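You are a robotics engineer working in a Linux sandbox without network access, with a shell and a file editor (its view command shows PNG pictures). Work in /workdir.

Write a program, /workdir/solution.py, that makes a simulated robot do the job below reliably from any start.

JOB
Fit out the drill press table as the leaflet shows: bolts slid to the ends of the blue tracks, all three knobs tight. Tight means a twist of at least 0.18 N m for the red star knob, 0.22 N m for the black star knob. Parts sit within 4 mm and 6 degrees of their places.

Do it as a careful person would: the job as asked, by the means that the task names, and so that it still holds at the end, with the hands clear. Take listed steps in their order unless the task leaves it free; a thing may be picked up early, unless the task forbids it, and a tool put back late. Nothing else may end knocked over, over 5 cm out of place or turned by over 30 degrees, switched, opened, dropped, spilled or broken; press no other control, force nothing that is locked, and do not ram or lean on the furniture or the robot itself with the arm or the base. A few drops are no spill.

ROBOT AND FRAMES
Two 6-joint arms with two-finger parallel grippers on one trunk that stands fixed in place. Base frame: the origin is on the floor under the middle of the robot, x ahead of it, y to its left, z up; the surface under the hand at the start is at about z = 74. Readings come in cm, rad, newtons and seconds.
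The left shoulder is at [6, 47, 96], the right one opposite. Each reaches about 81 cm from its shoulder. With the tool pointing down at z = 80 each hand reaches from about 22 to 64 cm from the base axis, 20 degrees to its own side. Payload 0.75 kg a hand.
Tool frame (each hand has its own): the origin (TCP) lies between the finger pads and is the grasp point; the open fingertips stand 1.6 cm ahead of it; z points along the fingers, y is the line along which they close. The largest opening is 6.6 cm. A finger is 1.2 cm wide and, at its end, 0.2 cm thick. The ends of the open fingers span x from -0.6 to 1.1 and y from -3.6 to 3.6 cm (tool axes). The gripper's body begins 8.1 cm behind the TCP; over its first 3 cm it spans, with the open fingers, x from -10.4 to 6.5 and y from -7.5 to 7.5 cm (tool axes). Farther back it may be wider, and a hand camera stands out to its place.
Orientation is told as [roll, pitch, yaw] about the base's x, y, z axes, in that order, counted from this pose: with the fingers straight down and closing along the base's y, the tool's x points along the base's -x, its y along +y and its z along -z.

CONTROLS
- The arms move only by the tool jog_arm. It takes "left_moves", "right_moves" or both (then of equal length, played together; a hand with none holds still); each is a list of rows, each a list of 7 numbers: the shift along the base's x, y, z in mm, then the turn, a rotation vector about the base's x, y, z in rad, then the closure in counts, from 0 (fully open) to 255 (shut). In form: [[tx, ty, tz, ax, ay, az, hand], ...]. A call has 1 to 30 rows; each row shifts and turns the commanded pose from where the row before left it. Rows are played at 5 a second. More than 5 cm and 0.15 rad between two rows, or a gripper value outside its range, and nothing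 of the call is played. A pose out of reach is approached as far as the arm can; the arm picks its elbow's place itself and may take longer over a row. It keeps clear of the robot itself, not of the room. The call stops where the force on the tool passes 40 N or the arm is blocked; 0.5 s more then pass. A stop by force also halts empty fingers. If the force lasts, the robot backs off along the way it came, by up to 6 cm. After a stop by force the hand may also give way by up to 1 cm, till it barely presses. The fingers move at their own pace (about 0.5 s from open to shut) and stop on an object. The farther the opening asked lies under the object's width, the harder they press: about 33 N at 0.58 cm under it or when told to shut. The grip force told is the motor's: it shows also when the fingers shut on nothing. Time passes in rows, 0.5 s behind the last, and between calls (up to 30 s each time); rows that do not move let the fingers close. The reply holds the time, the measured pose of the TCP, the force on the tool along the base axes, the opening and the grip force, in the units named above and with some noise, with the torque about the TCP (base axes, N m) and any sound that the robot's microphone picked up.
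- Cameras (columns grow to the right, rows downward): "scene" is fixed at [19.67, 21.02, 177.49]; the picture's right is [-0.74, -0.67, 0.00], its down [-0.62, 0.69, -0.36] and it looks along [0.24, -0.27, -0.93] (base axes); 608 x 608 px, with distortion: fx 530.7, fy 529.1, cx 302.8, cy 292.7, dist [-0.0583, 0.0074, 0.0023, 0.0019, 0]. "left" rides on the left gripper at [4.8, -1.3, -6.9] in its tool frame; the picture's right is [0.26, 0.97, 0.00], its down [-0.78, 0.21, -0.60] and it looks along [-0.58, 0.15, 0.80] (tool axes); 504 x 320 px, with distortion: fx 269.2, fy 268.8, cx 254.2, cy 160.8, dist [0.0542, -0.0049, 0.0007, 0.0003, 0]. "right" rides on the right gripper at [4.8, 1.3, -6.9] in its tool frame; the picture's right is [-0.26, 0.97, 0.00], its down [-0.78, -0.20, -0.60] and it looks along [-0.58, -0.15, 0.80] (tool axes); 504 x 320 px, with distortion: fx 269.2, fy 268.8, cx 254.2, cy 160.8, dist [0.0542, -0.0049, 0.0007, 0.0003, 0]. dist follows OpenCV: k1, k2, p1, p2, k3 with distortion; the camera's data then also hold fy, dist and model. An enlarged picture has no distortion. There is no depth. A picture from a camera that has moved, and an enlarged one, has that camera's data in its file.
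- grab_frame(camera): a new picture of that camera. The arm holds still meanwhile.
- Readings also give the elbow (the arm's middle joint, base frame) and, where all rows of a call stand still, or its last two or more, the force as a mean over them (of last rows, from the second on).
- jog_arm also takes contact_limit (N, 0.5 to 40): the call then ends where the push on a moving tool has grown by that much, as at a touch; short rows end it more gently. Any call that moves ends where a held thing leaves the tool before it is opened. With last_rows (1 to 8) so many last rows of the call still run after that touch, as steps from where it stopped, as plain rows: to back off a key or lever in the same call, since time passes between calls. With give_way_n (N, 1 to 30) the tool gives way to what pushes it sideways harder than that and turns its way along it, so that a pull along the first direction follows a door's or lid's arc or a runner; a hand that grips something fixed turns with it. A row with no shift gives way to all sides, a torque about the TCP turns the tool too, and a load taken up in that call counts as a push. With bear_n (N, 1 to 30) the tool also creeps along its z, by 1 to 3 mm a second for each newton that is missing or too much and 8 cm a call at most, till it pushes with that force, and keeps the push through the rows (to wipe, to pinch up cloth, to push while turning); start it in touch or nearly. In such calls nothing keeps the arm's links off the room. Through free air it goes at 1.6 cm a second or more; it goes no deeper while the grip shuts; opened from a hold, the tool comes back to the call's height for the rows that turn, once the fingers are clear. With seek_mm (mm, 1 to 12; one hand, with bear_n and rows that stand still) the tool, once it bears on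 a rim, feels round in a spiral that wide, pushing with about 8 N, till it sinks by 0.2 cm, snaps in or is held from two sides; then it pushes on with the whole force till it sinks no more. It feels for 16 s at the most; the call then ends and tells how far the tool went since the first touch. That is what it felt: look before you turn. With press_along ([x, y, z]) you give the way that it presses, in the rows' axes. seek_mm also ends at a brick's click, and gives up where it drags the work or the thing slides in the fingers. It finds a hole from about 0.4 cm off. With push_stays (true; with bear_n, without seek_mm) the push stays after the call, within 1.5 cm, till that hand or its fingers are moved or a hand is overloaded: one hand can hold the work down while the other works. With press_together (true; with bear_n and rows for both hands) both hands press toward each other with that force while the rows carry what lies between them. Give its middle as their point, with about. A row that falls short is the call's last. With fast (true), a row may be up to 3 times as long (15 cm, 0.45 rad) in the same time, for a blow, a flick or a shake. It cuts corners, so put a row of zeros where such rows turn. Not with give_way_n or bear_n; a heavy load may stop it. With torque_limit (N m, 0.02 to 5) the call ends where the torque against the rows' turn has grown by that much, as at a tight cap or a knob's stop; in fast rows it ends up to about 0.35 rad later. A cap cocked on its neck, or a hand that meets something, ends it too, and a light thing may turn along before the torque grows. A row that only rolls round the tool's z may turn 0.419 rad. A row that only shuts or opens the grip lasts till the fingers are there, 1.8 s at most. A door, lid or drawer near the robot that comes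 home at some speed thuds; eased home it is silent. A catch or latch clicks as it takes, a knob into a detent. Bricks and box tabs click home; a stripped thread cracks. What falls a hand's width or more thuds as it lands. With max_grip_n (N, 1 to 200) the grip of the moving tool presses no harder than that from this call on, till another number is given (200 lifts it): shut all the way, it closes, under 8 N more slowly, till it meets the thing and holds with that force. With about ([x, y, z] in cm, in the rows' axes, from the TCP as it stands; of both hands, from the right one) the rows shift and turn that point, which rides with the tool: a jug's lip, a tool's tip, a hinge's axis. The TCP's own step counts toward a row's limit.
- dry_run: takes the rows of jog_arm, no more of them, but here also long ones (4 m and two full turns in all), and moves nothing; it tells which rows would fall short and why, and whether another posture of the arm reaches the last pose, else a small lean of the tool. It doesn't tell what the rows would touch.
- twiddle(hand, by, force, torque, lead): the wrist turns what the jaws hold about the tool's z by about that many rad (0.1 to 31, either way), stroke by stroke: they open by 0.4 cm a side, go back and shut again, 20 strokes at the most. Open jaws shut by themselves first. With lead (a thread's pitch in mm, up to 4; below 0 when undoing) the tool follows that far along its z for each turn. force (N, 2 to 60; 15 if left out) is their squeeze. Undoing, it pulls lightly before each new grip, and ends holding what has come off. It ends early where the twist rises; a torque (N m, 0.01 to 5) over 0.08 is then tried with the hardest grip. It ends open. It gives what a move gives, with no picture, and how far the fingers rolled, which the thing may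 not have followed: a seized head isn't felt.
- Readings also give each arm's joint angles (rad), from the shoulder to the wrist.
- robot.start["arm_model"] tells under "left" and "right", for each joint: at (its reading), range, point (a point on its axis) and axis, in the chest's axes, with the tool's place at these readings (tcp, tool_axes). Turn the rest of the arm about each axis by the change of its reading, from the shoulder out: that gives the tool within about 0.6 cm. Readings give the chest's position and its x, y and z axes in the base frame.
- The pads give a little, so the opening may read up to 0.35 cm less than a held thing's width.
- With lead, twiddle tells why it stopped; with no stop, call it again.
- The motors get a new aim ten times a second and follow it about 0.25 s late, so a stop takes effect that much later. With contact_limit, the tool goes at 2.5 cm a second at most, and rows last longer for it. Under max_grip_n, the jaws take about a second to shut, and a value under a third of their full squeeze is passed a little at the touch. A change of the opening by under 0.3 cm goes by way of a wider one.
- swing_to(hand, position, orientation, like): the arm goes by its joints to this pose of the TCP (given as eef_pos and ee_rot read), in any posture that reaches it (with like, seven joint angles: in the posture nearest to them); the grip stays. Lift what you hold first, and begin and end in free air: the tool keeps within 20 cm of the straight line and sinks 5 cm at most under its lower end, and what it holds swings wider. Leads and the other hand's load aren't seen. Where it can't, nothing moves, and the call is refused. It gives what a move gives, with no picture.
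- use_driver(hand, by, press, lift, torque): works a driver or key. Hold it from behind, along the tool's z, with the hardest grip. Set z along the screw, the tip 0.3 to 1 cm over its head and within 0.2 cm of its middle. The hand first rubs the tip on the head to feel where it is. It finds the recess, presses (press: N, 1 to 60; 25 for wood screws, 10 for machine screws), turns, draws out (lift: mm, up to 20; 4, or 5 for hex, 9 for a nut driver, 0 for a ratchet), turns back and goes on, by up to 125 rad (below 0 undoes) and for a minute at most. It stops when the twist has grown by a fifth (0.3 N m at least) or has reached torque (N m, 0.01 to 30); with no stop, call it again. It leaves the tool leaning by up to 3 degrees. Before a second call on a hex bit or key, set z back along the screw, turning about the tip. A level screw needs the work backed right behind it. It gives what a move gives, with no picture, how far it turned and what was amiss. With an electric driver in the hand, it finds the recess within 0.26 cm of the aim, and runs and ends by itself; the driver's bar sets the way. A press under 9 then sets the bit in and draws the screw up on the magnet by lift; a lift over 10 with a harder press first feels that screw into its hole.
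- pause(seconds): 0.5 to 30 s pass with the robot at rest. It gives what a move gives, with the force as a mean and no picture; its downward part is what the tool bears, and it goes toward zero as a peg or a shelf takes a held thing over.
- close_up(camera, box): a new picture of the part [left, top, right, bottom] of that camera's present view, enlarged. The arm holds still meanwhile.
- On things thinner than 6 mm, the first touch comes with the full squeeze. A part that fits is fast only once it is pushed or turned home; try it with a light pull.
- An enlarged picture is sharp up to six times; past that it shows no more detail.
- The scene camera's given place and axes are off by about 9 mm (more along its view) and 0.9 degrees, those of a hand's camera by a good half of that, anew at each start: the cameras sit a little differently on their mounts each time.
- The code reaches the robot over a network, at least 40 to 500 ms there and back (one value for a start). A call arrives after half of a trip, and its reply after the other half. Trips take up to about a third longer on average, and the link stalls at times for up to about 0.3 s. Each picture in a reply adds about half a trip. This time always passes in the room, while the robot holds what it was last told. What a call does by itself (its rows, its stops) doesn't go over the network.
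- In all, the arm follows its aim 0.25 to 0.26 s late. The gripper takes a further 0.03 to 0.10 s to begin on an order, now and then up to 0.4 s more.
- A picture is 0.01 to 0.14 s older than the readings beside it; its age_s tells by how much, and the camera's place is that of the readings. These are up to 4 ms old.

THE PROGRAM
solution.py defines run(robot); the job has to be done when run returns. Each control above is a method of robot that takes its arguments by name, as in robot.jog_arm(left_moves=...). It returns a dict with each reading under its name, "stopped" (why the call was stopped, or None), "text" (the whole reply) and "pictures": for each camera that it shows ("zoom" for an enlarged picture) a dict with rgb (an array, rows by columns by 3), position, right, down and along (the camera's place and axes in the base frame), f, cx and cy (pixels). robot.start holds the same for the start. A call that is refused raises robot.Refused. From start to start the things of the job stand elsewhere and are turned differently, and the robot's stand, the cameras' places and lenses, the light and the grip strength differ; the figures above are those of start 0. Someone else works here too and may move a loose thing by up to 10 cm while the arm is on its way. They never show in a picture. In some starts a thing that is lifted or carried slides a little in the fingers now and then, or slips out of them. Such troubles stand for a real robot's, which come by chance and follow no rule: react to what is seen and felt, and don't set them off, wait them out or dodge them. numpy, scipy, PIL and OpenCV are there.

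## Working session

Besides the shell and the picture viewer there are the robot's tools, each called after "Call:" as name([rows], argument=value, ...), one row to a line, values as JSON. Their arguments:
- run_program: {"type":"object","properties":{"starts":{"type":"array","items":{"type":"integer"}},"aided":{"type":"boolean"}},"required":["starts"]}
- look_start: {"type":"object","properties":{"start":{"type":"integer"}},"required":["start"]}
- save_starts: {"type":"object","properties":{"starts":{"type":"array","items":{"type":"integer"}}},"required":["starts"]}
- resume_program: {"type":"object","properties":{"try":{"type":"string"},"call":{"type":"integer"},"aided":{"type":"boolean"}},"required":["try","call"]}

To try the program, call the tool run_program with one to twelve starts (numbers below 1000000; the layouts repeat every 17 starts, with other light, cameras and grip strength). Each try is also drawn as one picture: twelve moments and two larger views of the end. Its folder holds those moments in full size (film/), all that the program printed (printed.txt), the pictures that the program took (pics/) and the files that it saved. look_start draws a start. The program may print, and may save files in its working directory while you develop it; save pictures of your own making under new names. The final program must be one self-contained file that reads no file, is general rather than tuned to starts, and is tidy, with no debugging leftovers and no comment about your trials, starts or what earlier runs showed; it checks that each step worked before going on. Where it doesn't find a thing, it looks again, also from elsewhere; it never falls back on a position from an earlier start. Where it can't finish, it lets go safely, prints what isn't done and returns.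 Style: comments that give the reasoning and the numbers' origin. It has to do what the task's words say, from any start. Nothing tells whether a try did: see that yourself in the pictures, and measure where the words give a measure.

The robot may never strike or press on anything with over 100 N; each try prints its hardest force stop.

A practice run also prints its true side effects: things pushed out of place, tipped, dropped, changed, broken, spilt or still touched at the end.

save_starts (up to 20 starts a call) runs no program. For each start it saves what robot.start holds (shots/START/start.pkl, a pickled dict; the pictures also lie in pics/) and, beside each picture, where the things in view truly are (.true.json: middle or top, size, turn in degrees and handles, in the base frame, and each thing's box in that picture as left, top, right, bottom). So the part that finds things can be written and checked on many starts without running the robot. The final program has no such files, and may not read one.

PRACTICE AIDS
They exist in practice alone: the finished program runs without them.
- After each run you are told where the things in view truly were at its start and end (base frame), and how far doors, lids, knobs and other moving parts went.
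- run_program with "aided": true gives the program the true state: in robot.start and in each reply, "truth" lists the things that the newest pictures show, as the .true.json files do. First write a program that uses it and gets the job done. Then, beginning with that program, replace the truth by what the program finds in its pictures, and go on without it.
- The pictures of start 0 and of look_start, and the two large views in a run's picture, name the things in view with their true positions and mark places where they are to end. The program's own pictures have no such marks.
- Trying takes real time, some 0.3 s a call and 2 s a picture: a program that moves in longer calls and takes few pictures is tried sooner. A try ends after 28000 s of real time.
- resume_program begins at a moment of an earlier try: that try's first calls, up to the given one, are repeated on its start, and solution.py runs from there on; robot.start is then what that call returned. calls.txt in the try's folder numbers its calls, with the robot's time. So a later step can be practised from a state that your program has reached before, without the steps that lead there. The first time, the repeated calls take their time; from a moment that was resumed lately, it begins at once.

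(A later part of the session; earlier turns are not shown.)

```bash
cd /workdir; cat src/d_edges.py src/e_belief.py
```

```text
# ---------------------------------------------------------------- pictures

def colour_of(rgb):
    logs = np.log(np.maximum(rgb, 0) + 6)  # the 6 tames the grain in the blacks
    return np.stack([logs.mean(-1), logs[..., 0] - logs[..., 1],
                     logs[..., 2] - logs[..., 1]], -1)


class Picture:
    """A picture with its lens. The camera's axes are right, down and along."""

    def __init__(self, data, camera):
        self.camera, self.rgb = camera, np.asarray(data["rgb"], np.float32)
        self.size = np.array(self.rgb.shape[1::-1])
        self.f = np.array([data["f"], data.get("fy", data["f"])])
        self.centre = np.array([data["cx"], data["cy"]])
        self.dist = data.get("dist", [0] * 5)
        self.read = pose(squared([data[k] for k in ("right", "down", "along")]),
                         data["position"])
        self.covered = np.zeros((1, 1), bool)  # a coarse mask of what stands before the lens

    def project(self, points):
        """Pixels of points in the camera's axes; far outside where not in view."""
        z = np.maximum(points[..., 2], 0.5)
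        x, y = (np.clip(points[..., i] / z, -1.6, 1.6) for i in (0, 1))
        k1, k2, p1, p2 = self.dist[:4]
        r = x * x + y * y
        gain = 1 + k1 * r + k2 * r * r
        pixels = self.centre + self.f * np.stack(
            [x * gain + 2 * p1 * x * y + p2 * (r + 2 * x * x),
             y * gain + 2 * p2 * x * y + p1 * (r + 2 * y * y)], -1)
        return np.where(points[..., 2:] > 0.5, pixels, -1e4)

    def shows(self, pixels, border=0):
        return ((pixels >= border) & (pixels <= self.size - 1 - border)).all(-1)

    def cover(self, things):
        """Mark the pixels that these things hide, and a margin for their models' errors."""
        pixels = (np.indices((63, 40)).T.reshape(-1, 2) + 0.5) * self.size / (63, 40)
        rays = np.c_[(pixels - self.centre) / self.f, np.ones(len(pixels))]
        rays[:, :2] -= (self.project(rays) - pixels) / self.f  # undoes the distortion
        depth = render(staged(things, self.camera), rays)[0].reshape(40, 63)
        self.covered = ndimage.binary_dilation(depth < FAR, iterations=2)

    def clear(self, pixels):
        cells = np.clip(pixels / self.size, 0, 0.999)[..., ::-1] * self.covered.shape
        return self.shows(pixels) & ~self.covered[tuple(np.moveaxis(cells.astype(int), -1, 0))]

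    def sample(self, pixels):
        pixels = pixels.astype(np.float32)
        return cv2.remap(self.rgb, pixels[..., 0], pixels[..., 1], cv2.INTER_CUBIC,
                         borderMode=cv2.BORDER_REPLICATE)


def staged(things, camera, x=None):
    """A scene for a camera: each known thing's shape, its pose in the camera and its up."""
    back = inv(camera.pose(x))
    return [(t.shape, back @ t.pose(x), t.pose(x)[2, :3]) for t in things if t.known]


def render(scene, rays):
    """Depth and expected colour along rays."""
    depth, colour = np.full(len(rays), FAR), np.tile(PALETTE[0], (len(rays), 1))
    for shape, T, up in scene:
        d, paint, normal = shape.cast(inv(T)[:3, 3], rays @ T[:3, :3])
        hit = d < depth
        depth[hit], colour[hit] = d[hit], PALETTE[paint[hit]]
        colour[hit, 0] += SHADE[paint[hit]] * (np.maximum(normal[hit] @ up, 0) - 1)
    return depth, colour


def likeliest(score, covariance, count):
    """The step that scores best for its likelihood, by draws that close in on it."""
    draws, best = np.random.default_rng(0), np.zeros(6)
    root = np.linalg.cholesky(covariance + 1e-12 * np.eye(6))
    for size in (1.0, 0.5, 0.25, 0.12):
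        tried = np.r_[[best], best + size * draws.normal(size=(count, 6))]
        best = tried[(score(tried @ root.T, size) - 0.003 * (tried ** 2).sum(1)).argmax()]
    return root @ best


class Patch:
    """The colours that a shape and its surroundings should show, at points strewn over it."""

    WEIGHT = np.array([1, 2.5, 2.5])  # hue counts for more: shadows leave it alone

    def __init__(self, picture, shape, T, scene):
        self.picture, self.T = picture, T
        border = np.array([1, 1, 0]) * (0.5 + 0.1 * shape.radius)
        seen = apply(T, np.random.default_rng(0).uniform(
            shape.low - border, shape.high + border, (500, 3)))
        rays = seen / np.maximum(seen[:, 2:], 0.5)
        depth = shape.cast(inv(T)[:3, 3], rays @ T[:3, :3])[0][:, None]
        self.points = apply(inv(T), np.where(depth < FAR, rays * depth, seen))
        self.colours = render(scene, rays)[1][:, :3] * self.WEIGHT

    def likeness(self, steps, size=None):
        """How the picture correlates with them after each step; less if little is in view."""
        moved = self.points @ Rotation.from_rotvec(steps[:, 3:]).as_matrix().transpose(0, 2, 1)
        pixels = self.picture.project(apply(self.T, moved + steps[:, None, :3]))
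        clear = self.picture.clear(pixels)[..., None]
        a, b = ((c - (c * clear).sum(1, keepdims=True) / (clear.sum(1, keepdims=True) + 1e-6))
                * clear for c in (colour_of(self.picture.sample(pixels)) * self.WEIGHT,
                                  self.colours))
        return ((a * b).sum((1, 2)) / np.sqrt((a * a).sum((1, 2)) * (b * b).sum((1, 2)) + 1e-6)
                * np.minimum(1, clear.mean((1, 2)) / 0.4))


class Edges:
    """Points on those edges of a shape that should show, and where they do show."""

    SPACING = 5  # pixels between points; each is averaged over as many
    FLANK = 2.5  # pixels from an edge at which its two colours are read

    def __init__(self, picture, shape, T, scene):
        self.picture = picture
        points, along, lines = self.strew(shape, T)
        seen = apply(T, points)
        pixels = picture.project(seen)
        along = unit(picture.project(apply(T, points + 0.01 * along)) - pixels)
        across = np.c_[-along[:, 1], along[:, 0]]
        rays = np.concatenate([seen / seen[:, 2:] + np.c_[across * s / picture.f, 0 * lines]
                               for s in (-self.FLANK, -0.5, 0.5, self.FLANK)])
        depth, colour = render(scene, rays)
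        gap = depth.reshape(4, -1)[1:3] - seen[:, 2]
        far_a, a, b, far_b = colour.reshape(4, -1, 4)
        # Kept: not hidden, with a contrast, and with no other edge close beside it.
        keep = ((gap.min(0) > -0.3) & (gap.min(0) < 0.3) & (abs(b - a)[:, :3].max(1) > 0.17)
                & (abs(far_a - a)[:, :3].max(1) < 0.2) & (abs(far_b - b)[:, :3].max(1) < 0.2))
        self.points, self.lines, self.pixels = points[keep], lines[keep], pixels[keep]
        self.across, self.depth = across[keep], seen[keep, 2]
        self.contrast = (b - a)[keep, :3]
        self.stray = np.hypot(a[keep, 3], b[keep, 3])

    def strew(self, shape, T):
        picture, found = self.picture, [np.zeros((0, 7))]
        lines = [line for s in shape.solids if s.sharp for line in s.edges(inv(T)[:3, 3])]
        for number, line in enumerate(lines):
            if len(line) == 2:  # in pieces, since one end may lie far out of view
                line = np.linspace(*line, 25)
            pixels = picture.project(apply(T, line))
            inside = picture.shows(pixels, -150)
            run = np.r_[0, np.cumsum(norm(np.diff(pixels, axis=0)) * inside[1:] * inside[:-1])]
            count = int(run[-1] / self.SPACING + 0.5)
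            if count:
                at = (np.arange(count) + 0.5) * run[-1] / count
                i = np.searchsorted(run, at) - 1
                piece = line[i + 1] - line[i]
                found.append(np.c_[line[i] + piece * ((at - run[i]) / np.diff(run)[i])[:, None],
                                   unit(piece), np.full(count, number)])
        found = np.concatenate(found)
        found = found[picture.shows(picture.project(apply(T, found[:, :3])), 5)]
        return found[:, :3], found[:, 3:6], found[:, 6].astype(int)

    def slopes(self, T):
        """Pixels across each edge for a small step of the shape, in its own axes."""
        seen = apply(T, self.points)
        g = self.across * self.picture.f / seen[:, 2:]
        g = np.c_[g, -(g * seen[:, :2]).sum(1) / seen[:, 2]] @ T[:3, :3]
        return np.c_[g, np.cross(self.points, g)]

    def moved(self, T):
        """Pixels by which each point has moved across its edge with the shape at T."""
        return ((self.picture.project(apply(T, self.points)) - self.pixels) * self.across).sum(1)

    def scan(self, reach):
        """Score the steps in colour within reach pixels of each point, by half pixels."""
        flank = int(2 * self.FLANK)
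        s = np.arange(-2 * reach - flank, 2 * reach + flank + 1) / 2
        line = self.pixels[:, None] + self.across[:, None] * s[:, None]
        along = self.across[:, None, ::-1] * (1, -1)
        rgb = sum(self.picture.sample(line + k * along) for k in range(-2, 3)) / 5
        steep = ndimage.convolve1d(norm(np.gradient(rgb, axis=1)), [0.25, 0.5, 0.25], axis=1)
        before, here, after = (steep[:, flank + k:len(s) - flank + k] for k in (-1, 0, 1))
        a, b = rgb[:, :-2 * flank], rgb[:, 2 * flank:]
        found, wanted = colour_of(b) - colour_of(a), self.contrast[:, None]
        hue = 0.05 + 0.25 * abs(wanted[..., 1:]).max(-1) + self.stray[:, None] ** 3 / 2
        spread = np.stack([self.stray[:, None] + 0.25 * abs(wanted[..., 0]), hue, hue], -1)
        agrees = (found * Patch.WEIGHT * unit(wanted * Patch.WEIGHT)).sum(-1)
        crisp = here / (norm(b - a) + 10)  # a shadow's border is soft, an edge is not
        self.score = (np.exp(-0.5 * (((found - wanted) / spread) ** 2).sum(-1))
                      * np.clip(agrees / 0.3, 0, 1) * np.clip(crisp / 0.1, 0, 1) ** 2
                      * (here >= before) * (here > after) * (here > 1.5))
        self.offsets = s[flank:-flank] + 0.25 * (before - after) / np.minimum(
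            before - 2 * here + after, -1e-6)
        self.reach = reach

    def vote(self, slopes, covariance):
        """The offsets of the likely pose that most points agree on."""
        def votes(steps, size):
            slack = max(3.0, 0.6 * size * self.reach)
            score = ndimage.gaussian_filter1d(ndimage.maximum_filter1d(
                self.score ** 0.5, int(slack), axis=1), slack / 3, axis=1)
            at = np.rint(2 * (steps @ slopes.T + self.reach)).astype(int)
            return (score[np.arange(len(slopes)), np.clip(at, 0, 4 * self.reach)]
                    * (abs(at - 2 * self.reach) <= 2 * self.reach)).mean(1)
        return slopes @ likeliest(votes, covariance, 600)

    def pick(self, expected, width):
        """The best step near the expected offsets, and whether there is one."""
        grid = np.arange(-2 * self.reach, 2 * self.reach + 1) / 2
        score = self.score * np.exp(-0.5 * ((grid - expected[:, None]) / width) ** 2)
        return self.offsets[np.arange(len(score)), score.argmax(1)], score.max(1) > 0.08


# ---------------------------------------------------------------- belief

class Belief:
    """A Kalman filter over the corrections to all poses and calibrations."""

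    def __init__(self):
        self.x, self.P = np.zeros(0), np.zeros((0, 0))

    def add(self, spread):
        slots = len(self.x) + np.arange(len(spread))
        self.x, self.P = np.pad(self.x, (0, len(slots))), np.pad(self.P, (0, len(slots)))
        self.reset(slots, spread)
        return slots

    def reset(self, slots, spread):
        self.x[slots] = self.P[slots] = self.P[:, slots] = 0
        self.P[slots, slots] = np.square(spread)

    def fade(self, slots, kept, noise):
        self.x[slots] *= kept
        self.P[slots] *= kept
        self.P[:, slots] *= kept
        self.P[np.ix_(slots, slots)] += noise

    def derivative(self, function, x, slots):
        """How a pose steps, in its own axes, with each correction."""
        back, result = inv(function(x)), np.zeros((6, len(x)))
        for i in set(slots):
            T = back @ function(x + 1e-4 * (np.arange(len(x)) == i))
            result[:, i] = np.r_[T[:3, 3], T[2, 1], T[0, 2], T[1, 0]] / 1e-4
        return result

    def updated(self, x, H, misses, weights):
        """The belief after measurements that were linearised at x."""
        A = H.T @ (H * weights[:, None])
        P = np.linalg.solve(np.eye(len(x)) + self.P @ A, self.P)
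        return self.x + P @ (H.T @ (weights * misses) + A @ (x - self.x)), (P + P.T) / 2


class Frame:
    """Something with an uncertain pose, in the room or riding on a parent."""

    def __init__(self, belief, base=np.eye(4), spread=np.zeros(6), parent=None):
        self.belief, self.own = belief, belief.add(np.zeros(6))
        self.put(base, spread, parent)

    def put(self, base, spread, parent=None):
        self.base, self.parent = base, parent
        self.belief.reset(self.own, spread)

    def loosen(self, spread, frame=None):
        """Allow for a slip, given along and about its own axes or those of a pose."""
        T = np.eye(4) if frame is None else inv(self.pose()) @ frame
        R = T[:3, :3]
        root = np.block([[R, np.cross(T[:3, 3], R.T).T], [0 * R, R]]) * spread
        self.belief.fade(self.own, 1.0, root @ root.T)

    def slots(self):
        return np.r_[self.own, self.parent.slots()] if self.parent else self.own

    def local(self, x=None):
        return self.base @ step((self.belief.x if x is None else x)[self.own])

    def pose(self, x=None):
        return self.parent.pose(x) @ self.local(x) if self.parent else self.local(x)


class Thing(Frame):
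    """A part of the job. Until it has been found, its place is not known."""

    def __init__(self, belief, name, shape):
        super().__init__(belief)
        self.name, self.shape, self.known = name, shape, False

    def put(self, base, spread, parent=None):
        super().put(base, spread, parent)
        self.known = True

    def resting(self, slack):
        """The spread of a pose that may be off by slack cm, but lies flat on its support."""
        return slack * np.array([1, 1, 0.005, 0.0005, 0.0005, min(0.2, 1 / self.shape.radius)])

    def supports(self):
        """What it rides on, down to the thing on the bench or the arm."""
        below = self.parent.supports() if isinstance(self.parent, Thing) else []
        return [self.parent, *below] if self.parent else []


def sight(picture, thing, T):
    """Take in that a search found the thing at T, to about 6 mm across the line of sight."""
    belief, camera = thing.belief, picture.camera
    D = belief.derivative(lambda x: inv(camera.pose(x)) @ thing.pose(x), belief.x,
                          np.r_[thing.slots(), camera.slots()])
    miss = step_of(inv(thing.pose()) @ T)
    ray = unit(apply(inv(thing.pose()), camera.pose()[:3, 3]))
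    across = np.eye(3) - np.outer(ray, ray)
    belief.x, belief.P = belief.updated(
        belief.x, np.r_[across @ D[:3], D[5:]],
        np.r_[across @ miss[:3], wrap(miss[5], thing.shape.period)],
        1 / np.array([0.6, 0.6, 0.6, 0.8 / thing.shape.radius]) ** 2)


def align(picture, thing, others, least=0.5):
    """Fit a thing to a picture. The belief takes the fit if enough edges agree.

    Returns the share of the expected edge points that were found, or None if
    too little of the thing is in view to tell.
    """
    belief, camera = thing.belief, picture.camera
    slots = np.r_[thing.slots(), camera.slots()]

    def in_camera(x):
        return inv(camera.pose(x)) @ thing.pose(x)

    things = [thing] + [t for t in others if t is not thing]
    x, P, share = belief.x, belief.P, 0.0
    # Edges are only found near their places. From farther off, the colours lead the way.
    T, D = in_camera(x), belief.derivative(in_camera, x, slots)
    covariance = D @ P @ D.T
    doubt = np.sqrt(np.diag(covariance) @ np.repeat([0.5, 0.5 * thing.shape.radius ** 2], 3))
    near = 0.05 + 0.025 * thing.shape.radius
    if doubt > 2 * near:
        patch = Patch(picture, thing.shape, T,
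                      staged([t for t in things if t.shape not in FINGERS.values()], camera))
        jump = likeliest(patch.likeness, covariance, 400)
        x = x + P @ D.T @ np.linalg.solve(covariance + 1e-12 * np.eye(6), jump)
        P = P * (near / doubt) ** 2
    for attempt in range(4):
        T, scene = in_camera(x), staged(things, camera, x)
        edges = Edges(picture, thing.shape, T, scene)
        if len(edges.points) < 10:
            return None
        D, slopes = belief.derivative(in_camera, x, slots), edges.slopes(T)
        covariance = D @ P @ D.T
        doubt = np.sqrt(((slopes @ covariance) * slopes).sum(1).max())
        edges.scan(int(np.clip(3 * doubt, 6 if attempt == 1 else 3, 60)))
        expected = edges.vote(slopes, covariance) if doubt > 1.5 else np.zeros(len(slopes))
        width = (2.0 + 0.05 * edges.reach, 3.0, 1.5, 1.5)[attempt]
        offsets, found = edges.pick(expected, width)
        # An edge is located to 0.25 px and modelled to 0.12 mm. Its points share
        # these errors, so a whole edge counts as no more than four points.
        sigma = np.hypot(0.25, 0.012 * picture.f[0] / edges.depth)
        count = np.bincount(edges.lines, found)[edges.lines]
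        weights = found * np.minimum(1, 4 / (count + 1e-6)) / sigma ** 2
        misses, off = offsets, offsets - expected
        for scale in (width, width / 2, 0, 0):
            robust = 1 / (1 + (off / np.maximum(scale, 2 * sigma)) ** 2)
            x, P = belief.updated(x, slopes @ D, misses, weights * robust)
            misses = off = offsets - edges.moved(in_camera(x))
        # Long edges count less in the share, so that a part slid along them is noticed.
        share = np.average(found & (abs(misses) < 0.5 + 2.5 * sigma),
                           weights=np.bincount(edges.lines)[edges.lines] ** -0.5)
        if attempt and abs(offsets - misses).max() < 1:
            break
    if share >= least:
        belief.x, belief.P = x, P
    return share
```

```bash
cd /workdir; cat src/f_arm.py src/g_search.py
```

```text
# ---------------------------------------------------------------- arms

JOINTS = [0, 1, 3, 4, 5, 6]  # the readings' third joint is a fixed one
TICK = 2 * np.pi / 4096  # the step in which the joint readings change
OPENING = 6.6
# How far a joint's command must lead before the joint follows, and how far
# gravity offsets that band, as measured in small steps back and forth.
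FRICTION = np.array([1.5, 20, 4, 2, 2, 2]) * 1e-3
SAG = np.array([0, -21, -7, 0, 0, 0]) * 1e-3
STRETCH = 0.9  # the wrist stays this far inside its full reach


class Chain:
    """The arm's nominal kinematics, from the model that the robot gives."""

    def __init__(self, model, chest):
        self.at = np.array(model["at"])[JOINTS]
        self.points = apply(chest, np.array(model["point"])[JOINTS])
        self.axes = unit(np.array(model["axis"])[JOINTS] @ chest[:3, :3].T)
        self.tool = chest @ pose(squared(model["tool_axes"]), model["tcp"])
        self.shoulder, elbow, wrist = self.points[[1, 2, 4]]
        self.upper, self.fore = norm(elbow - self.shoulder), norm(wrist - elbow)
        self.hand = norm(self.tool[:3, 3] - wrist)
        self.zero = self.at[:3] - self.reach_out(wrist)
        self.fore_sign = np.sign(self.axes[3] @ (wrist - elbow))

    def forward(self, q):
        """The tool's pose, and its Jacobian in the base's axes."""
        T, axes, points = np.eye(4), np.zeros((6, 3)), np.zeros((6, 3))
        for i, (axis, point) in enumerate(zip(self.axes, self.points)):
            axes[i], points[i] = T[:3, :3] @ axis, apply(T, point)
            R = turn(axis * (q[i] - self.at[i]))
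            T = T @ pose(R, point - R @ point)
        T = T @ self.tool
        return T, np.c_[np.cross(axes, T[:3, 3] - points), axes].T

    def reach_out(self, wrist):
        """Waist, shoulder and elbow for a wrist point, by the law of cosines."""
        d = wrist - self.shoulder
        out, far = norm(d[:2]), norm(d)
        upper = np.arctan2(d[2], out) + np.arccos(np.clip(
            (self.upper ** 2 + far ** 2 - self.fore ** 2) / (2 * self.upper * far), -1, 1))
        fore = np.arctan2(d[2] - self.upper * np.sin(upper), out - self.upper * np.cos(upper))
        return np.array([np.arctan2(d[1], d[0]) * self.axes[0, 2], -upper, upper - fore])

    def spare(self, T):
        """How much farther out the wrist could go, for each of the tool poses T."""
        wrist = T[..., :3, 3] - self.hand * T[..., :3, 2]
        return self.upper + self.fore - norm(wrist - self.shoulder)

    def strain(self, T, margin=0.0):
        """A cost for each tool pose: for lean, stretch and twist; endless where out of reach."""
        along, spare = T[..., :3, 2], self.spare(T)
        out = T[..., :3, 3] - self.hand * along - self.shoulder
        far, out = norm(out), unit(out)
        side = unit(np.cross(UP, out))
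        drop = np.arccos(np.clip((self.fore ** 2 + far ** 2 - self.upper ** 2)
                                 / (2 * self.fore * far), -1, 1))[..., None]
        fore = out * np.cos(drop) - np.cross(out, side) * np.sin(drop)
        bend = np.arccos(np.clip((fore * along).sum(-1), -1, 1))
        roll = np.arctan2((along * side).sum(-1), (along * np.cross(side, fore)).sum(-1))
        # The cosine of the last joint's angle: 1 with the camera on the shoulder's side.
        facing = (T[..., :3, 1] * unit(np.cross(fore, along))).sum(-1)
        cost = (6 * (1 + along[..., 2]) + 0.12 * np.maximum(0, 3 + margin - spare)
                + 0.1 * (1 - facing) ** 2 + 0.1 * roll ** 2 + np.maximum(0, 0.7 - bend))
        # The wrist is singular with the tool along the forearm; the rest are the joints' ends.
        return np.where((spare > STRETCH + margin) & (far > 20) & (bend > 0.35) & (bend < 2.0)
                        & (abs(roll) < 1.8) & (facing > 0.03 * margin - 0.965), cost, np.inf)

    def inverse(self, T):
        along = T[:3, 2]
        q = np.r_[self.zero + self.reach_out(T[:3, 3] - self.hand * along), 0, 0, 0]
        fore, pitch = self.forward(q)[1][3:, 3:5].T
        fore = fore * self.fore_sign
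        q[3] = self.fore_sign * np.arctan2(along @ pitch, along @ np.cross(pitch, fore))
        q[4] = np.arccos(along @ fore)
        now, J = self.forward(q)
        q[5] = turn_of(T[:3, :3] @ now[:3, :3].T) @ J[3:, 5]
        for _ in range(2):  # Newton steps take out the rounding in the model
            now, J = self.forward(q)
            miss = np.r_[T[:3, 3] - now[:3, 3], turn_of(T[:3, :3] @ now[:3, :3].T)]
            q += np.clip(np.linalg.lstsq(J, miss, rcond=None)[0], -0.05, 0.05)
        return q


class Arm(Frame):
    """One arm. As a frame it is the tool's true pose: the readings, corrected."""

    # What the offsets leave unexplained; it changes over some 10 cm of travel.
    UNEXPLAINED = np.array([0.05, 0.05, 0.04, 0.0015, 0.0015, 0.0015])

    def __init__(self, robot, belief, side):
        super().__init__(belief, spread=self.UNEXPLAINED)
        self.robot, self.side, start = robot, side, robot.start
        self.chain = Chain(start["arm_model"][side],
                           pose(squared(start["chest axes"]), start["chest position"]))
        # The task's "some millimetres and 2 to 6 degrees" lie mostly in the wrist.
        self.offsets = belief.add([0.015, 0.012, 0.015, 0.05, 0.05, 0.05])
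        self.footing = belief.add([0.2, 0.2, 0.2, 0.004, 0.004, 0.0])
        self.q = np.array(start[side + "_joint angles"])[JOINTS]
        self.held, self.closure, self.parked = None, 0, None  # None: it has not yet moved
        self.fingers = [Thing(belief, "finger", FINGERS[s]) for s in (-1, 1)]
        self.note(start)
        self.command = self.q
        self.lead = SAG + np.array([-FRICTION, FRICTION])  # when going back, forth
        self.way = np.zeros(6)
        self.view = Picture(start["pictures"][side], None)
        self.mount = inv(self.chain.forward(self.q)[0]) @ self.view.read
        self.camera = Frame(belief, self.mount, [0.38, 0.3, 0.6, 0.005, 0.005, 0.005], self)

    # ---- where it is

    def slots(self):
        return np.r_[self.own, self.offsets, self.footing]

    def stand(self, x):
        return shift(*self.chain.shoulder) @ step(x[self.footing]) @ shift(*-self.chain.shoulder)

    def pose(self, x=None, q=None):
        x, q = self.belief.x if x is None else x, self.q if q is None else q
        return self.stand(x) @ self.chain.forward(q + x[self.offsets])[0] @ self.local(x)

    def joints_for(self, T):
        """The readings at which the tool truly is at T."""
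        x = self.belief.x
        return self.chain.inverse(inv(self.stand(x)) @ T @ inv(self.local())) - x[self.offsets]

    def drawn_in(self, T):
        """T, moved towards the shoulder as far as it takes to be in reach."""
        inward = unit((self.chain.shoulder - T[:3, 3]) * (1, 1, 0))
        tried = spread_over(T, np.outer(np.arange(0, 30, 0.2), inward))
        return tried[(self.chain.spare(tried) > 0.7 * STRETCH).argmax()]

    def moved_to(self, read):
        q = self.chain.inverse(read)
        change, self.q = abs(q - self.q), q
        kept = np.exp(-(change @ [6, 6, 3, 2, 2, 2]))
        T, J = self.chain.forward(q)
        J = np.r_[T[:3, :3].T @ J[:3], T[:3, :3].T @ J[3:]]
        rounding = J * np.where(change > TICK / 2, TICK / 3, TICK / 8)
        self.belief.fade(self.own, kept, (1 - kept ** 2) * np.diag(self.UNEXPLAINED ** 2)
                         + rounding @ rounding.T)

    def note(self, reply):
        self.reply, self.gap = reply, reply[self.side + "_finger_gap"]
        self.moved_to(pose(Rotation.from_euler("xyz", reply[self.side + "_ee_rot"]).as_matrix()
                           @ DOWN, reply[self.side + "_eef_pos"]))
        for finger, side in zip(self.fingers, (-1, 1)):
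            finger.put(shift(y=side * self.gap / 2), [0, 0.015, 0, 0, 0, 0], self)

    def picture(self, point=None, size=None):
        """A new picture; with a point, an enlargement of size cm around it."""
        if point is None:
            data = self.robot.grab_frame(camera=self.side)["pictures"][self.side]
        else:
            data = enlarge(self.robot, self.side, self.view,
                           apply(inv(self.camera.pose()), point), size)
        picture = Picture(data, self.camera)
        self.moved_to(picture.read @ inv(self.mount))
        picture.cover(self.fingers)
        return picture

    # ---- how it moves

    def play(self, commands, **options):
        """Send joint commands, one to a row. False if the robot cut them short."""
        poses = [self.chain.forward(q)[0] for q in [self.command, *commands]]
        rows = [[*(10 * (b[:3, 3] - a[:3, 3])).tolist(),
                 *turn_of(b[:3, :3] @ a[:3, :3].T).tolist(), self.closure]
                for a, b in zip(poses, poses[1:])]
        for i in range(0, len(rows), 30):
            self.note(self.robot.jog_arm(**{self.side + "_moves": rows[i:i + 30]}, **options))
            stopped, self.command = self.reply["stopped"], commands[:i + 30][-1]
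            if stopped:  # the robot then takes the pose that it reads as its command
                self.command, self.way = self.q, np.zeros(6)
            if self.held and self.gap < 0.3 * self.held.width:
                part, self.held = self.held, None
                part.put(part.pose(), np.zeros(6))
                raise Lost(part)
            if stopped:
                return False
        return True

    def swing(self, q):
        """Go to these readings by the robot's own way, which also sets its command anew."""
        T = self.chain.forward(q)[0]
        self.note(self.robot.swing_to(
            hand=self.side, position=T[:3, 3].tolist(), like=np.insert(q, 2, 0).tolist(),
            orientation=Rotation.from_matrix(T[:3, :3] @ DOWN).as_euler("xyz").tolist()))
        self.command, self.way = self.q if self.reply["stopped"] else q, np.zeros(6)

    def between(self, a, b, stride):
        """Joint commands from a to b, within jog_arm's limits of 5 cm and 0.15 rad."""
        poses = [self.chain.forward(q)[0] for q in np.linspace(a, b, 9)]
        size = np.array([step_of(inv(s) @ t) for s, t in zip(poses, poses[1:])])
        count = 8 * max(norm(size[:, :3]).max() / stride, norm(size[:, 3:]).max() / 0.135)
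        return list(np.linspace(a, b, int(count) + 2)[1:])

    def follow(self, goals, stride=4.0, **options):
        """Go through these readings, each joint's command leading it by its friction."""
        commands, here, lead = [self.command], self.q, self.command - self.q
        for goal in goals:
            self.way = np.sign(goal - here) * (abs(goal - here) > 0.5 * TICK)
            before, lead = lead, np.choose(self.way.astype(int) + 1,
                                           [self.lead[0], lead, self.lead[1]])
            if abs(lead - before).max() > 0.015 and abs(goal - here).max() < 0.2:
                commands += self.between(commands[-1], here + lead, 4.5)  # take up the slack
            commands += self.between(commands[-1], goal + lead, stride)
            here = goal
        return self.play(commands[1:] + commands[-1:], **options)  # and a row to come to rest

    def learn(self):
        """Draw the lead of the joints that were to move towards the lag that they show."""
        lag = np.clip(self.command - self.q, SAG - FRICTION - 0.02, SAG + FRICTION + 0.02)
        for joint in np.flatnonzero(self.way):
            side = int(self.way[joint] > 0)
            change = lag[joint] - self.lead[side, joint]
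            self.lead[side, joint] += 0.6 * change
            self.lead[1 - side, joint] += 0.2 * change
        self.lead = 0.97 * self.lead + 0.03 * (SAG + np.array([-FRICTION, FRICTION]))

    def miss(self, T, point):
        """How far a point of the tool has still to go, and the tool to turn, to get to T."""
        now = self.pose()
        return np.r_[apply(T, point) - apply(now, point), turn_of(T[:3, :3] @ now[:3, :3].T)]

    def settle(self, T, point=(0, 0, TIP), tolerance=0.1, tries=10):
        """Bring a point of the tool to its place at T, by the readings.

        The joints move in jumps of up to a millimetre and a half. So those that
        are nearly right stay, and the others make up for them. The tolerance is
        one length, or one for each axis of the room.
        """
        allowed = np.r_[np.broadcast_to(tolerance, 3), [0.008 + 0.05 * np.min(tolerance)] * 3]
        for _ in range(tries):
            miss = self.miss(T, point)
            if (abs(miss) < allowed).all():
                break
            change = self.joints_for(T) - self.q
            if norm(miss[:3]) < 0.5:
                now, J = self.chain.forward(self.q + self.belief.x[self.offsets])
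                J[:3] += np.cross(J[3:].T, now[:3, :3] @ point).T
                A, moving = J / allowed[:, None], np.ones(6, bool)
                for _ in range(3):
                    B = A * moving
                    change = np.linalg.solve(B.T @ B + 2e3 * np.eye(6), B.T @ (miss / allowed))
                    moving &= abs(change) > TICK * np.array([0.5, 0.5, 0.8, 1.5, 1, 2])
                change *= moving
            if not change.any() or not self.follow([self.q + change], 1.5):
                break
            self.learn()
        return bool((abs(self.miss(T, point)) < allowed).all())

    def line(self, T, start=None, pitch=2.0):
        """Readings along the straight way to T, every pitch cm."""
        start = self.pose() if start is None else start
        move, swing = T[:3, 3] - start[:3, 3], turn_of(T[:3, :3] @ start[:3, :3].T)
        count = int(max(norm(move) / pitch, norm(swing) / 0.1)) + 1
        return [self.joints_for(self.drawn_in(
                    pose(turn(swing * s) @ start[:3, :3], start[:3, 3] + move * s)))
                for s in np.arange(1, count + 1) / count]

    def grip(self, gap, force=200):
        """Open or shut to this gap; the fingers stop on what is between them."""
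        self.closure = float(np.clip(255 * (1 - gap / OPENING), 0, 255))
        self.play([self.command] * 4, max_grip_n=force)


def pointing(place, heading, tilt):
    """A tool pose that leans by tilt about its closing axis, pointing out along heading."""
    return pose(turn(UP * heading) @ turn([0, -tilt, 0]) @ DOWN, place)


def enlarge(robot, name, view, point, size):
    """A close-up, size cm high, of a point in the camera's axes; sharp up to six times."""
    half = view.size / 2 * np.clip(size * view.f[1] / point[2] / view.size[1], 1 / 6, 1)
    middle = np.clip(view.project(point), half, view.size - half)
    box = np.rint(np.r_[middle - half, middle + half]).astype(int).tolist()
    return robot.close_up(camera=name, box=box)["pictures"]["zoom"]



# ---------------------------------------------------------------- search

class Survey:
    """One picture, laid flat on a grid over the bench, to find things anywhere in it."""

    PITCH = 0.5
    GRID = grid(np.arange(12, 92, PITCH), np.arange(-75, 80, PITCH))

    def __init__(self, picture):
        self.picture, self.layers = picture, {}
        self.back = inv(picture.camera.pose())
        # The mat is the commonest colour in the middle of the bench. Its brightness
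        # is followed from place to place, as the light falls off.
        colour, seen = self.layer(0)
        middle = seen & (abs(self.GRID[..., 0] - 45) < 20) & (abs(self.GRID[..., 1]) < 55)
        sample = colour[middle & (colour[..., 1] < 0.1)][::7]
        if len(sample) < 50:
            raise Failed("the picture does not show the bench")
        guesses = sample[::len(sample) // 50]
        near = (abs(sample - guesses[:, None]) < (0.2, 0.04, 0.04)).all(-1)
        self.mat = sample[near[near.sum(1).argmax()]].mean(0)
        self.bare = seen & (abs(colour - self.mat) < (0.6, 0.08, 0.08)).all(-1)
        self.light = (ndimage.gaussian_filter((colour[..., 0] - self.mat[0]) * self.bare, 12)
                      / (ndimage.gaussian_filter(self.bare * 1.0, 12) + 0.02))

    def layer(self, height):
        """The colours over the grid at this height, and where the picture shows them."""
        if height not in self.layers:
            pixels = self.picture.project(apply(self.back, self.GRID + (BENCH + height) * UP))
            self.layers[height] = colour_of(self.picture.sample(pixels)), self.picture.clear(pixels)
        return self.layers[height]

    def likeness(self, paint, height):
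        colour, seen = self.layer(height)
        off = colour - self.mat - PALETTE[paint, :3]
        off[..., 0] -= self.light
        hue = 0.06 + 0.25 * abs(PALETTE[paint, 1:3]).max()
        return np.where(seen, 1 / (1 + ((off / (1.3 * PALETTE[paint, 3], hue, hue)) ** 2).sum(-1)
                                   ** 2 / 4), 0.2).astype(np.float32)

    def candidates(self, shape, floor=0.0, count=4):
        """Likely poses of a shape: its colours from above, with other colours around."""
        points, paints, border = shape.from_above(min(0.5, shape.radius / 8), 1.2)
        away, nearest = cKDTree(points[:, :2]).query(border[:, :2])
        border[:, 2] = points[nearest, 2]
        # Only the foot of a tall thing counts, as the rest may reach out of the picture.
        low = points[:, 2] < 4
        points, paints, border = points[low], paints[low], border[low[nearest] & (away > 0.6)]
        groups = [(p, points[paints == p], min(1, 8 * (paints == p).mean())) for p in set(paints)]
        groups += [(np.bincount(paints).argmax(), border, -1), (PAINT["bench"], border, 0.6)]
        draws, probes, maps = np.random.default_rng(0), [], {}
        pad = int((shape.radius + 3) / self.PITCH)
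        for paint, places, weight in groups:
            places = draws.permutation(places)[:int(60 * abs(weight)) + 1]
            for place in places:
                key = paint, round(floor + place[2])
                if key not in maps:
                    maps[key] = np.pad(self.likeness(*key), pad)
                probes.append((maps[key], place, np.float32(weight / len(places))))
        rows, columns = self.GRID.shape[:2]
        best, yaws = np.full((rows, columns), -FAR), np.zeros((rows, columns))
        for yaw in np.arange(0, shape.period, 0.7 / shape.radius / (1 + (shape.radius < 3))):
            score, R = np.zeros((rows, columns), np.float32), turn(UP * yaw)
            for likeness, place, weight in probes:
                i, j = pad + np.rint((R @ place)[:2] / self.PITCH).astype(int)
                score += weight * likeness[i:i + rows, j:j + columns]
            yaws[score > best], best = yaw, np.maximum(best, score)
        peaks = np.argwhere((best == ndimage.maximum_filter(best, 9)) & (best > 0.45))
        return [level(*self.GRID[i, j, :2], BENCH + floor, yaws[i, j])
                for i, j in sorted(peaks, key=lambda peak: -best[tuple(peak)])[:count]]

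    def bench(self):
        """The outline of the bench: the hull of the largest stretch of bare mat."""
        labels = ndimage.label(ndimage.binary_opening(self.bare, iterations=2))[0]
        largest = labels == np.bincount(labels.ravel())[1:].argmax() + 1
        places = self.GRID[largest]
        return places[ConvexHull(places[:, :2]).vertices] + BENCH * UP
```

```bash
cd /workdir; cat src/h_cell.py src/i_handle.py
```

```text
# ---------------------------------------------------------------- the work place

class Cell:
    """The robot and the things on its bench: looking, finding and moving about."""

    def __init__(self, robot):
        self.robot, self.belief = robot, Belief()
        self.arms = [Arm(robot, self.belief, side) for side in ("left", "right")]
        self.view = Picture(robot.start["pictures"]["scene"], None)
        self.camera = Frame(self.belief, self.view.read, [0.9, 0.9, 1.5, 0.016, 0.016, 0.016])
        self.things, self.outline = [], None

    def add(self, kind, *details, **more):
        self.things.append(kind(self.belief, *details, **more))
        return self.things[-1]

    # ---- looking

    def picture(self, point=None, size=None):
        """From the scene camera, like Arm.picture."""
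        if point is None:
            return Picture(self.robot.grab_frame(camera="scene")["pictures"]["scene"], self.camera)
        return Picture(enlarge(self.robot, "scene", self.view,
                               apply(inv(self.camera.pose()), point), size), self.camera)

    def scenery(self):
        return self.things + [finger for arm in self.arms for finger in arm.fingers]

    def fit(self, picture, thing, least=0.45):
        """Align a thing; True if it is there, False if not, None if it is out of view."""
        share = align(picture, thing, self.scenery(), least)
        return None if share is None else bool(share >= least)

    def calibrate(self, arm):
        """Find the camera's mount from where the fingers show, open and nearly shut."""
        found = 0
        for gap in (OPENING, 2.5):
            arm.grip(gap)
            picture = arm.picture() if gap == OPENING else arm.picture(
                apply(arm.pose(), TIP / 2 * UP), 4.5)
            found += sum(bool(self.fit(picture, finger, 0.6)) for finger in arm.fingers * 2)
        arm.grip(OPENING)
        return found >= 5

    def confirm(self, eye, picture, thing, T, support):
        """Check by its edges and colours that the thing lies at T, either way round."""
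        belief, radius = self.belief, thing.shape.radius
        if radius * picture.f[0] < 30 * norm(T[:3, 3] - picture.camera.pose()[:3, 3]):
            picture = eye.picture(apply(T, thing.shape.high[2] / 2 * UP), 2 * radius + 6)
        before = belief.x.copy(), belief.P.copy(), thing.base, thing.parent, thing.known
        best, kept = 0, before
        for flip in (0, np.pi) if thing.shape.period > 4 else (0,):
            X = T @ level(0, 0, 0, flip)
            thing.put(inv(support.pose()) @ X if support else X, thing.resting(4), support)
            sight(picture, thing, X)
            share = align(picture, thing, self.scenery(), 0.0) or 0.0
            alike = Patch(picture, thing.shape, inv(picture.camera.pose()) @ thing.pose(),
                          staged(self.things, picture.camera)).likeness(np.zeros((1, 6)))[0]
            if share > 0.42 and alike > 0.3 and share + alike > max(best, 0.9):
                best, kept = share + alike, (belief.x, belief.P, thing.base, support, True)
            belief.x, belief.P = before[0].copy(), before[1].copy()
        belief.x, belief.P, thing.base, thing.parent, thing.known = kept
        return best > 0

    def search(self, eye, picture, things, support=None):
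        """Look for these things all over a picture. Returns those that are still missing."""
        survey, missing = Survey(picture), []
        floor = support.shape.high[2] if support else 0.0
        for thing in things:
            taken = [t.pose()[:2, 3] for t in self.things
                     if t.known and t not in (thing, support) and thing not in t.supports()]
            if not any(self.confirm(eye, picture, thing, T, support)
                       for T in survey.candidates(thing.shape, floor)
                       if all(norm(T[:2, 3] - place) > 2.5 for place in taken)):
                missing.append(thing)
        if eye is self and self.outline is None:
            self.outline = [apply(inv(self.camera.pose()), p) for p in survey.bench()]
        return missing

    def find(self, things, needed=True):
        """Search from the scene camera, then with each hand over its half of the bench."""
        for arm in self.arms:
            self.park(arm)
        things = self.search(self, self.picture(), things)
        for arm, (out, swing) in itertools.product(
                self.arms, ((30, 0.2), (30, 0.9), (46, 0.8), (46, 0.3), (42, -0.2))):
            if things and needed:
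                heading = -swing * np.sign(arm.chain.shoulder[1])
                place = apply(level(*arm.chain.shoulder[:2], BENCH + 24, heading), (out, 0, 0))
                self.travel(arm, pointing(place, heading, -0.15))
                things = self.search(arm, arm.picture(), things)
        if things and needed:
            raise Failed(f"the {things[0].name} is not to be seen")

    def spot(self, eye, picture, thing):
        """Fit a thing and what it lies on. If one is not there, it has been moved: search."""
        base, *upper = *thing.supports()[::-1], thing
        for loose in (base, *upper[-1:]):
            for slack in (0.06, 0.8):
                loose.loosen(loose.resting(slack))
                if self.fit(picture, loose, 0.5):
                    break
            else:
                if self.search(eye, picture, [loose], loose.parent):
                    raise Lost(loose)

    def visit(self, arm, thing, aside=0.0):
        """Look at a thing from above, with the whole of it in view."""
        place = thing.pose()[:3, 3]
        heading = np.arctan2(*(place - arm.chain.shoulder)[1::-1]) + aside
        self.travel(arm, arm.drawn_in(pointing(place, heading, 0) @ shift(8, 0, -20)))
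        picture = arm.picture()
        self.spot(arm, picture, thing)
        return picture

    # ---- moving about

    def obstacles(self, *skipped):
        return np.concatenate([apply(t.pose(), t.shape.top) for t in self.things
                               if t.known and t not in skipped] + [np.zeros((0, 3))])

    @staticmethod
    def clearance(T, gap, points, load=None):
        """The room around the hand at T. The fingers, placed by sight, need 7 mm less."""
        points = apply(inv(T), points[norm(points - T[:3, 3]) < 30])
        room = [solid.distance(points) for solid in HAND]
        room += [solid.distance(points - (0, side * gap / 2, 0)) + 0.7
                 for side in (-1, 1) for solid in FINGERS[side].solids]
        if load:
            room.append(load.shape.hull.distance(apply(inv(load.local()), points)))
        return min(*room, apply(T, HAND[0].corners)[:, 2].min() - BENCH)

    def park(self, arm):
        """Fold an arm at its own side, out of the way and out of the scene camera's view."""
        if not arm.parked:
            heading = 0.9 * np.sign(arm.chain.shoulder[1])
            place = apply(level(*arm.chain.shoulder[:2], BENCH + 26, heading), (26, 0, 0))
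            if arm.parked is None:
                arm.swing(arm.joints_for(pointing(place, heading, 0)))
            else:
                self.travel(arm, pointing(place, heading, 0), alone=False)
            arm.parked = True

    def travel(self, arm, T, alone=True):
        """Go up, over and down to T, no higher than is needed to stay clear."""
        for other in self.arms:
            if alone and other is not arm:
                self.park(other)
        arm.parked, points, load = False, self.obstacles(arm.held), arm.held
        hull = apply(load.local(), load.shape.hull.corners) if load else np.array([TIP * UP])
        for attempt in range(3):
            start = arm.pose()
            hang = max(-(hull @ X[2, :3]).min() for X in (start, T))
            # Loose parts stand up to 6 cm high, also where they are not known to be.
            for height, inward in itertools.product((7.5, 11, 15, 21), (0, 0.3, 0.6)):
                up, over = (arm.drawn_in(shift(z=max(0, BENCH + height + hang - X[2, 3])) @ X)
                            for X in (start, T))
                a, b = arm.joints_for(up), arm.joints_for(over)
                share = np.linspace(0, 1, int(abs(b - a).max() / 0.06) + 2)[:, None]
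                across = a + (b - a) * share + np.sin(np.pi * share) * inward * np.array(
                    [0, -1, 1.3, 0, -0.3, 0])
                poses = [arm.pose(q=q) for q in across]
                if all(self.clearance(X, arm.gap, points, load) > min(
                        2.5, 0.9 + 0.3 * min(norm(X[:3, 3] - Y[:3, 3]) for Y in (up, over)))
                       and apply(X, hull)[:, 2].min() > BENCH + 6.5 for X in poses):
                    break
            else:
                raise Failed("there is no clear way for the hand")
            if arm.follow(arm.line(up) + list(across[2::2]) + [b] + arm.line(T, over)):
                arm.learn()
                return
        raise Failed("the arm is blocked on its way")



# ---------------------------------------------------------------- picking and placing

LEANS = np.radians([0, 10, 18, 25, 31, 36])  # a leaning tool reaches up to 12 cm farther
SEATED = np.array([0.1, 0.1, 0.03, 0.005, 0.005, 0.02])  # the play of a part in its seat
SLIP = np.array([0.3, 0.02, 0.3, 0.008, 0.08, 0.008])  # between the pads, in the tool's axes
# Where to aim in turn, in cm, when a part does not go in: within the fits' chamfers.
FEELERS = 0.13 * np.array([(0, 0), (0, 0), (1, 0), (-1, 0), (0, 1), (0, -1)])


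class Part(Thing):
    """A thing that is handled, and the ways in which the fingers may hold it.

    The pads close over width, on the point middle, bite cm behind the
    fingertips and side cm to the camera's side of the TCP. Setting it down on
    its way counts as much as detour in strain.
    """

    def __init__(self, belief, name, shape, width, middle, bite, headings, side=0.3,
                 opening=OPENING, detour=1.0):
        super().__init__(belief, name, shape)
        self.width, self.opening, self.detour = width, opening, detour
        self.pad, self.middle = np.array([side, 0, TIP - bite]), np.array(middle, float)
        self.grips = np.array([pointing(self.middle, heading, lean) @ shift(*-self.pad)
                               for heading in np.radians(headings) for lean in LEANS])
        self.leaning = np.tile(LEANS > 0, len(headings))
        self.turns = np.array([level(0, 0, 0, a) for a in np.arange(0, 6.2, shape.period)])
        self.seat = self.entrance = None  # where it belongs, and where it is put in


class Seat:
    """A place on a host, or on the bench.

    A part meets it entry cm above the place, and is let go release cm above it.
    """

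    def __init__(self, host, local, entry=0.0, release=0.0, upright=False):
        self.host, self.local, self.upright = host, local, upright
        self.entry, self.release = entry, release

    def pose(self, x=0.0, y=0.0, z=0.0):
        return (self.host.pose() if self.host else np.eye(4)) @ self.local @ shift(x, y, z)

    def on_table(self):
        """Its pose in the table's axes, once its host is in place."""
        return self.host.seat.on_table() @ self.local if self.host.seat else self.local

    def miss(self, part):
        """How far a part is shifted and turned from here; a turn by its period is none."""
        T = inv(self.pose()) @ part.pose()
        yaw = yaw_of(T)
        return step_of(T @ level(0, 0, 0, wrap(yaw, part.shape.period) - yaw))


class Handler(Cell):
    """Picks parts up and sets them down, guided by the hand's camera."""

    def holding(self, part, places, upright=False, margin=0.3):
        """The strain of holding a part at these places: by arm, place and grip."""
        poses = places[..., None, :, :] @ part.grips
        cost = np.array([arm.chain.strain(poses, margin) for arm in self.arms])
        return np.where(part.leaning & upright, np.inf, cost)

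    def choose(self, part, targets, costs):
        """The best arm, target and grip for which there is room, and their cost.

        The costs are those of holding the part at the targets: by arm, target and grip.
        """
        def has_room(T, points):
            return self.clearance(T, part.opening, points) > 0.75

        here, points = part.pose(), self.obstacles()
        picking = self.holding(part, here)
        picking[:, [not has_room(here @ grip, points) for grip in part.grips]] = np.inf
        total, points = costs + picking[:, None], self.obstacles(part)
        for index in np.argsort(total, None)[:min(400, np.isfinite(total).sum())]:
            a, target, g = np.unravel_index(index, total.shape)
            if has_room(targets[target] @ part.grips[g], points):
                return self.arms[a], target, part.grips[g], total.flat[index]
        return None, None, None, np.inf

    def fetch(self, part, targets, costs):
        """Pick a part up for the best of the targets. Returns the arm and the target's number."""
        for _ in range(4):
            arm, target, grip = self.choose(part, targets, costs)[:3]
            if not arm:
                raise Failed(f"no hand can take the {part.name} where it has to go")
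            if self.grasp(arm, part, grip):
                self.take_over(arm, part, grip)
                return arm, target
        raise Failed(f"the {part.name} could not be gripped")

    def grasp(self, arm, part, grip):
        """Shut the fingers on a part. False if it was elsewhere, or they missed it."""
        planned = part.pose()
        self.travel(arm, arm.drawn_in(planned @ grip @ shift(1.5, 0, -7)))
        arm.grip(part.opening)
        self.spot(arm, arm.picture(), part)
        moved = step_of(inv(planned) @ part.pose())
        if norm(moved[:3]) > 1.0 or abs(moved[5]) > 0.25:
            return False
        # Look again with the fingertips just above it, where little is left to go wrong.
        above = shift(z=part.shape.high[2] - part.middle[2] + TIP - part.pad[2] + 0.9)
        arm.follow(arm.line(above @ part.pose() @ grip))
        middle = apply(part.pose(), part.middle)
        self.spot(arm, arm.picture(middle, 2 * part.shape.radius + 4), part)
        if norm(apply(part.pose(), part.middle) - middle) > 1.0:
            return False
        arm.settle(above @ part.pose() @ grip, part.pad, 0.2, 3)
        arm.follow(arm.line(part.pose() @ grip), 1.0)
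        near = arm.settle(part.pose() @ grip, part.pad, (0.12, 0.12, 0.07), 8)
        if not near and norm(arm.miss(part.pose() @ grip, part.pad)[:3]) > 0.3:
            return False
        arm.grip(0)
        if not -0.5 < arm.gap - part.width < 0.5:
            arm.grip(part.opening)
            return False
        return True

    @staticmethod
    def take_over(arm, part, grip):
        """From now on the part rides in the hand, centred and squared up by the pads."""
        seen = inv(arm.pose()) @ part.pose()
        held = pose(turn([0, turn_of((seen @ grip)[:3, :3])[1], 0]) @ grip[:3, :3].T)
        held[:3, 3] = apply(seen, part.middle) * (1, 0, 1) - held[:3, :3] @ part.middle
        part.put(held, np.zeros(6), arm)
        part.loosen([0.1, 0.04, 0.05, 0.015, 0.02, 0.03], arm.pose() @ shift(*part.pad))
        arm.held = part

    def watch(self, arm, seat, slip, size=None):
        """Look at the held part and at its seat, since either may have moved."""
        part = arm.held
        picture = arm.picture(apply(part.pose(), part.shape.high[2] / 3 * UP) if size else None, size)
        for slack in (slip, 1.0, 3.0):
            part.loosen(slack * SLIP, arm.pose() @ shift(*part.pad))
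            if self.fit(picture, part):
                break
        else:
            raise Failed(f"the {part.name} is not to be made out in the hand")
        if seat.host:
            base, *upper = *seat.host.supports()[::-1], seat.host
            self.spot(arm, picture, base)
            for thing in upper:
                self.fit(picture, thing, 0.55)

    def aim(self, arm, seat, lift):
        """Of the part's turns that look alike, the one that is held best above its seat."""
        poses = seat.pose(z=lift) @ arm.held.turns @ inv(arm.held.local())
        costs = arm.chain.strain(poses, -0.4)
        if np.isinf(costs.min()):
            raise Failed(f"the hand does not reach the {arm.held.name}'s place")
        return arm.held.turns[costs.argmin()]

    def lower(self, arm, seat):
        """Guide the held part into its seat, down to where it is to be let go."""
        part, size = arm.held, 2 * arm.held.shape.radius + 4
        facing = self.aim(arm, seat, seat.entry)

        def goal(height, aside=(0, 0)):
            return seat.pose(*aside, height) @ facing @ inv(part.local())

        self.travel(arm, arm.drawn_in(goal(seat.entry + 4)))
        self.watch(arm, seat, 1.0)
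        inside = max(seat.release, seat.entry - 0.7)
        for aside in FEELERS:
            arm.follow(arm.line(goal(seat.entry + 0.7)), 1.5)
            self.watch(arm, seat, 0.2, size)
            foot = part.local()[:3, 3]
            arm.settle(goal(seat.entry + 0.25, aside), foot, (0.06, 0.06, 0.12))
            for height in sorted({inside, seat.release}, reverse=True):
                arm.follow(arm.line(goal(height - 0.1, aside), pitch=0.5), 0.5)
                arm.settle(goal(height - 0.1, aside), foot, (0.3, 0.3, 0.1), 2)
                self.watch(arm, seat, 0.3, size)
                if seat.miss(part)[2] > height + 0.15 + 0.3 * (inside - height):
                    break
            else:
                return
        raise Failed(f"the {part.name} does not go into its place")

    def let_go(self, arm, seat, spread=SEATED):
        """Open the fingers and draw them up; the part should now lie in this seat."""
        part, arm.held = arm.held, None
        yaw = yaw_of(inv(seat.pose()) @ part.pose())
        square = part.shape.period > 1.1  # a star or a ring stays turned as it is
        part.put(seat.local @ level(0, 0, 0, yaw - square * wrap(yaw, part.shape.period)),
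                 spread, seat.host)
        arm.grip(min(part.width + 1.6, OPENING))
        arm.follow(arm.line(shift(z=4) @ arm.pose()), 1.5)
        arm.grip(OPENING)

    @staticmethod
    def close_look(arm, part):
        return arm.picture(apply(part.pose(), part.shape.high[2] / 2 * UP),
                           2 * part.shape.radius + 6)

    def inspect(self, arm, part, seat):
        """Whether a part lies in its seat, with room to spare on the task's 4 mm and 6 degrees."""
        picture = self.close_look(arm, part)
        self.spot(arm, picture, part.supports()[-1])
        for slack in (0.0, 1.0):
            part.loosen(slack * np.array([0.4, 0.4, 0.4, 0.1, 0.1, 0.1]))
            if self.fit(picture, part, 0.6):
                miss = seat.miss(part)
                return norm(miss[:3]) < 0.27 and norm(miss[3:]) < 0.07
        raise Lost(part)
```

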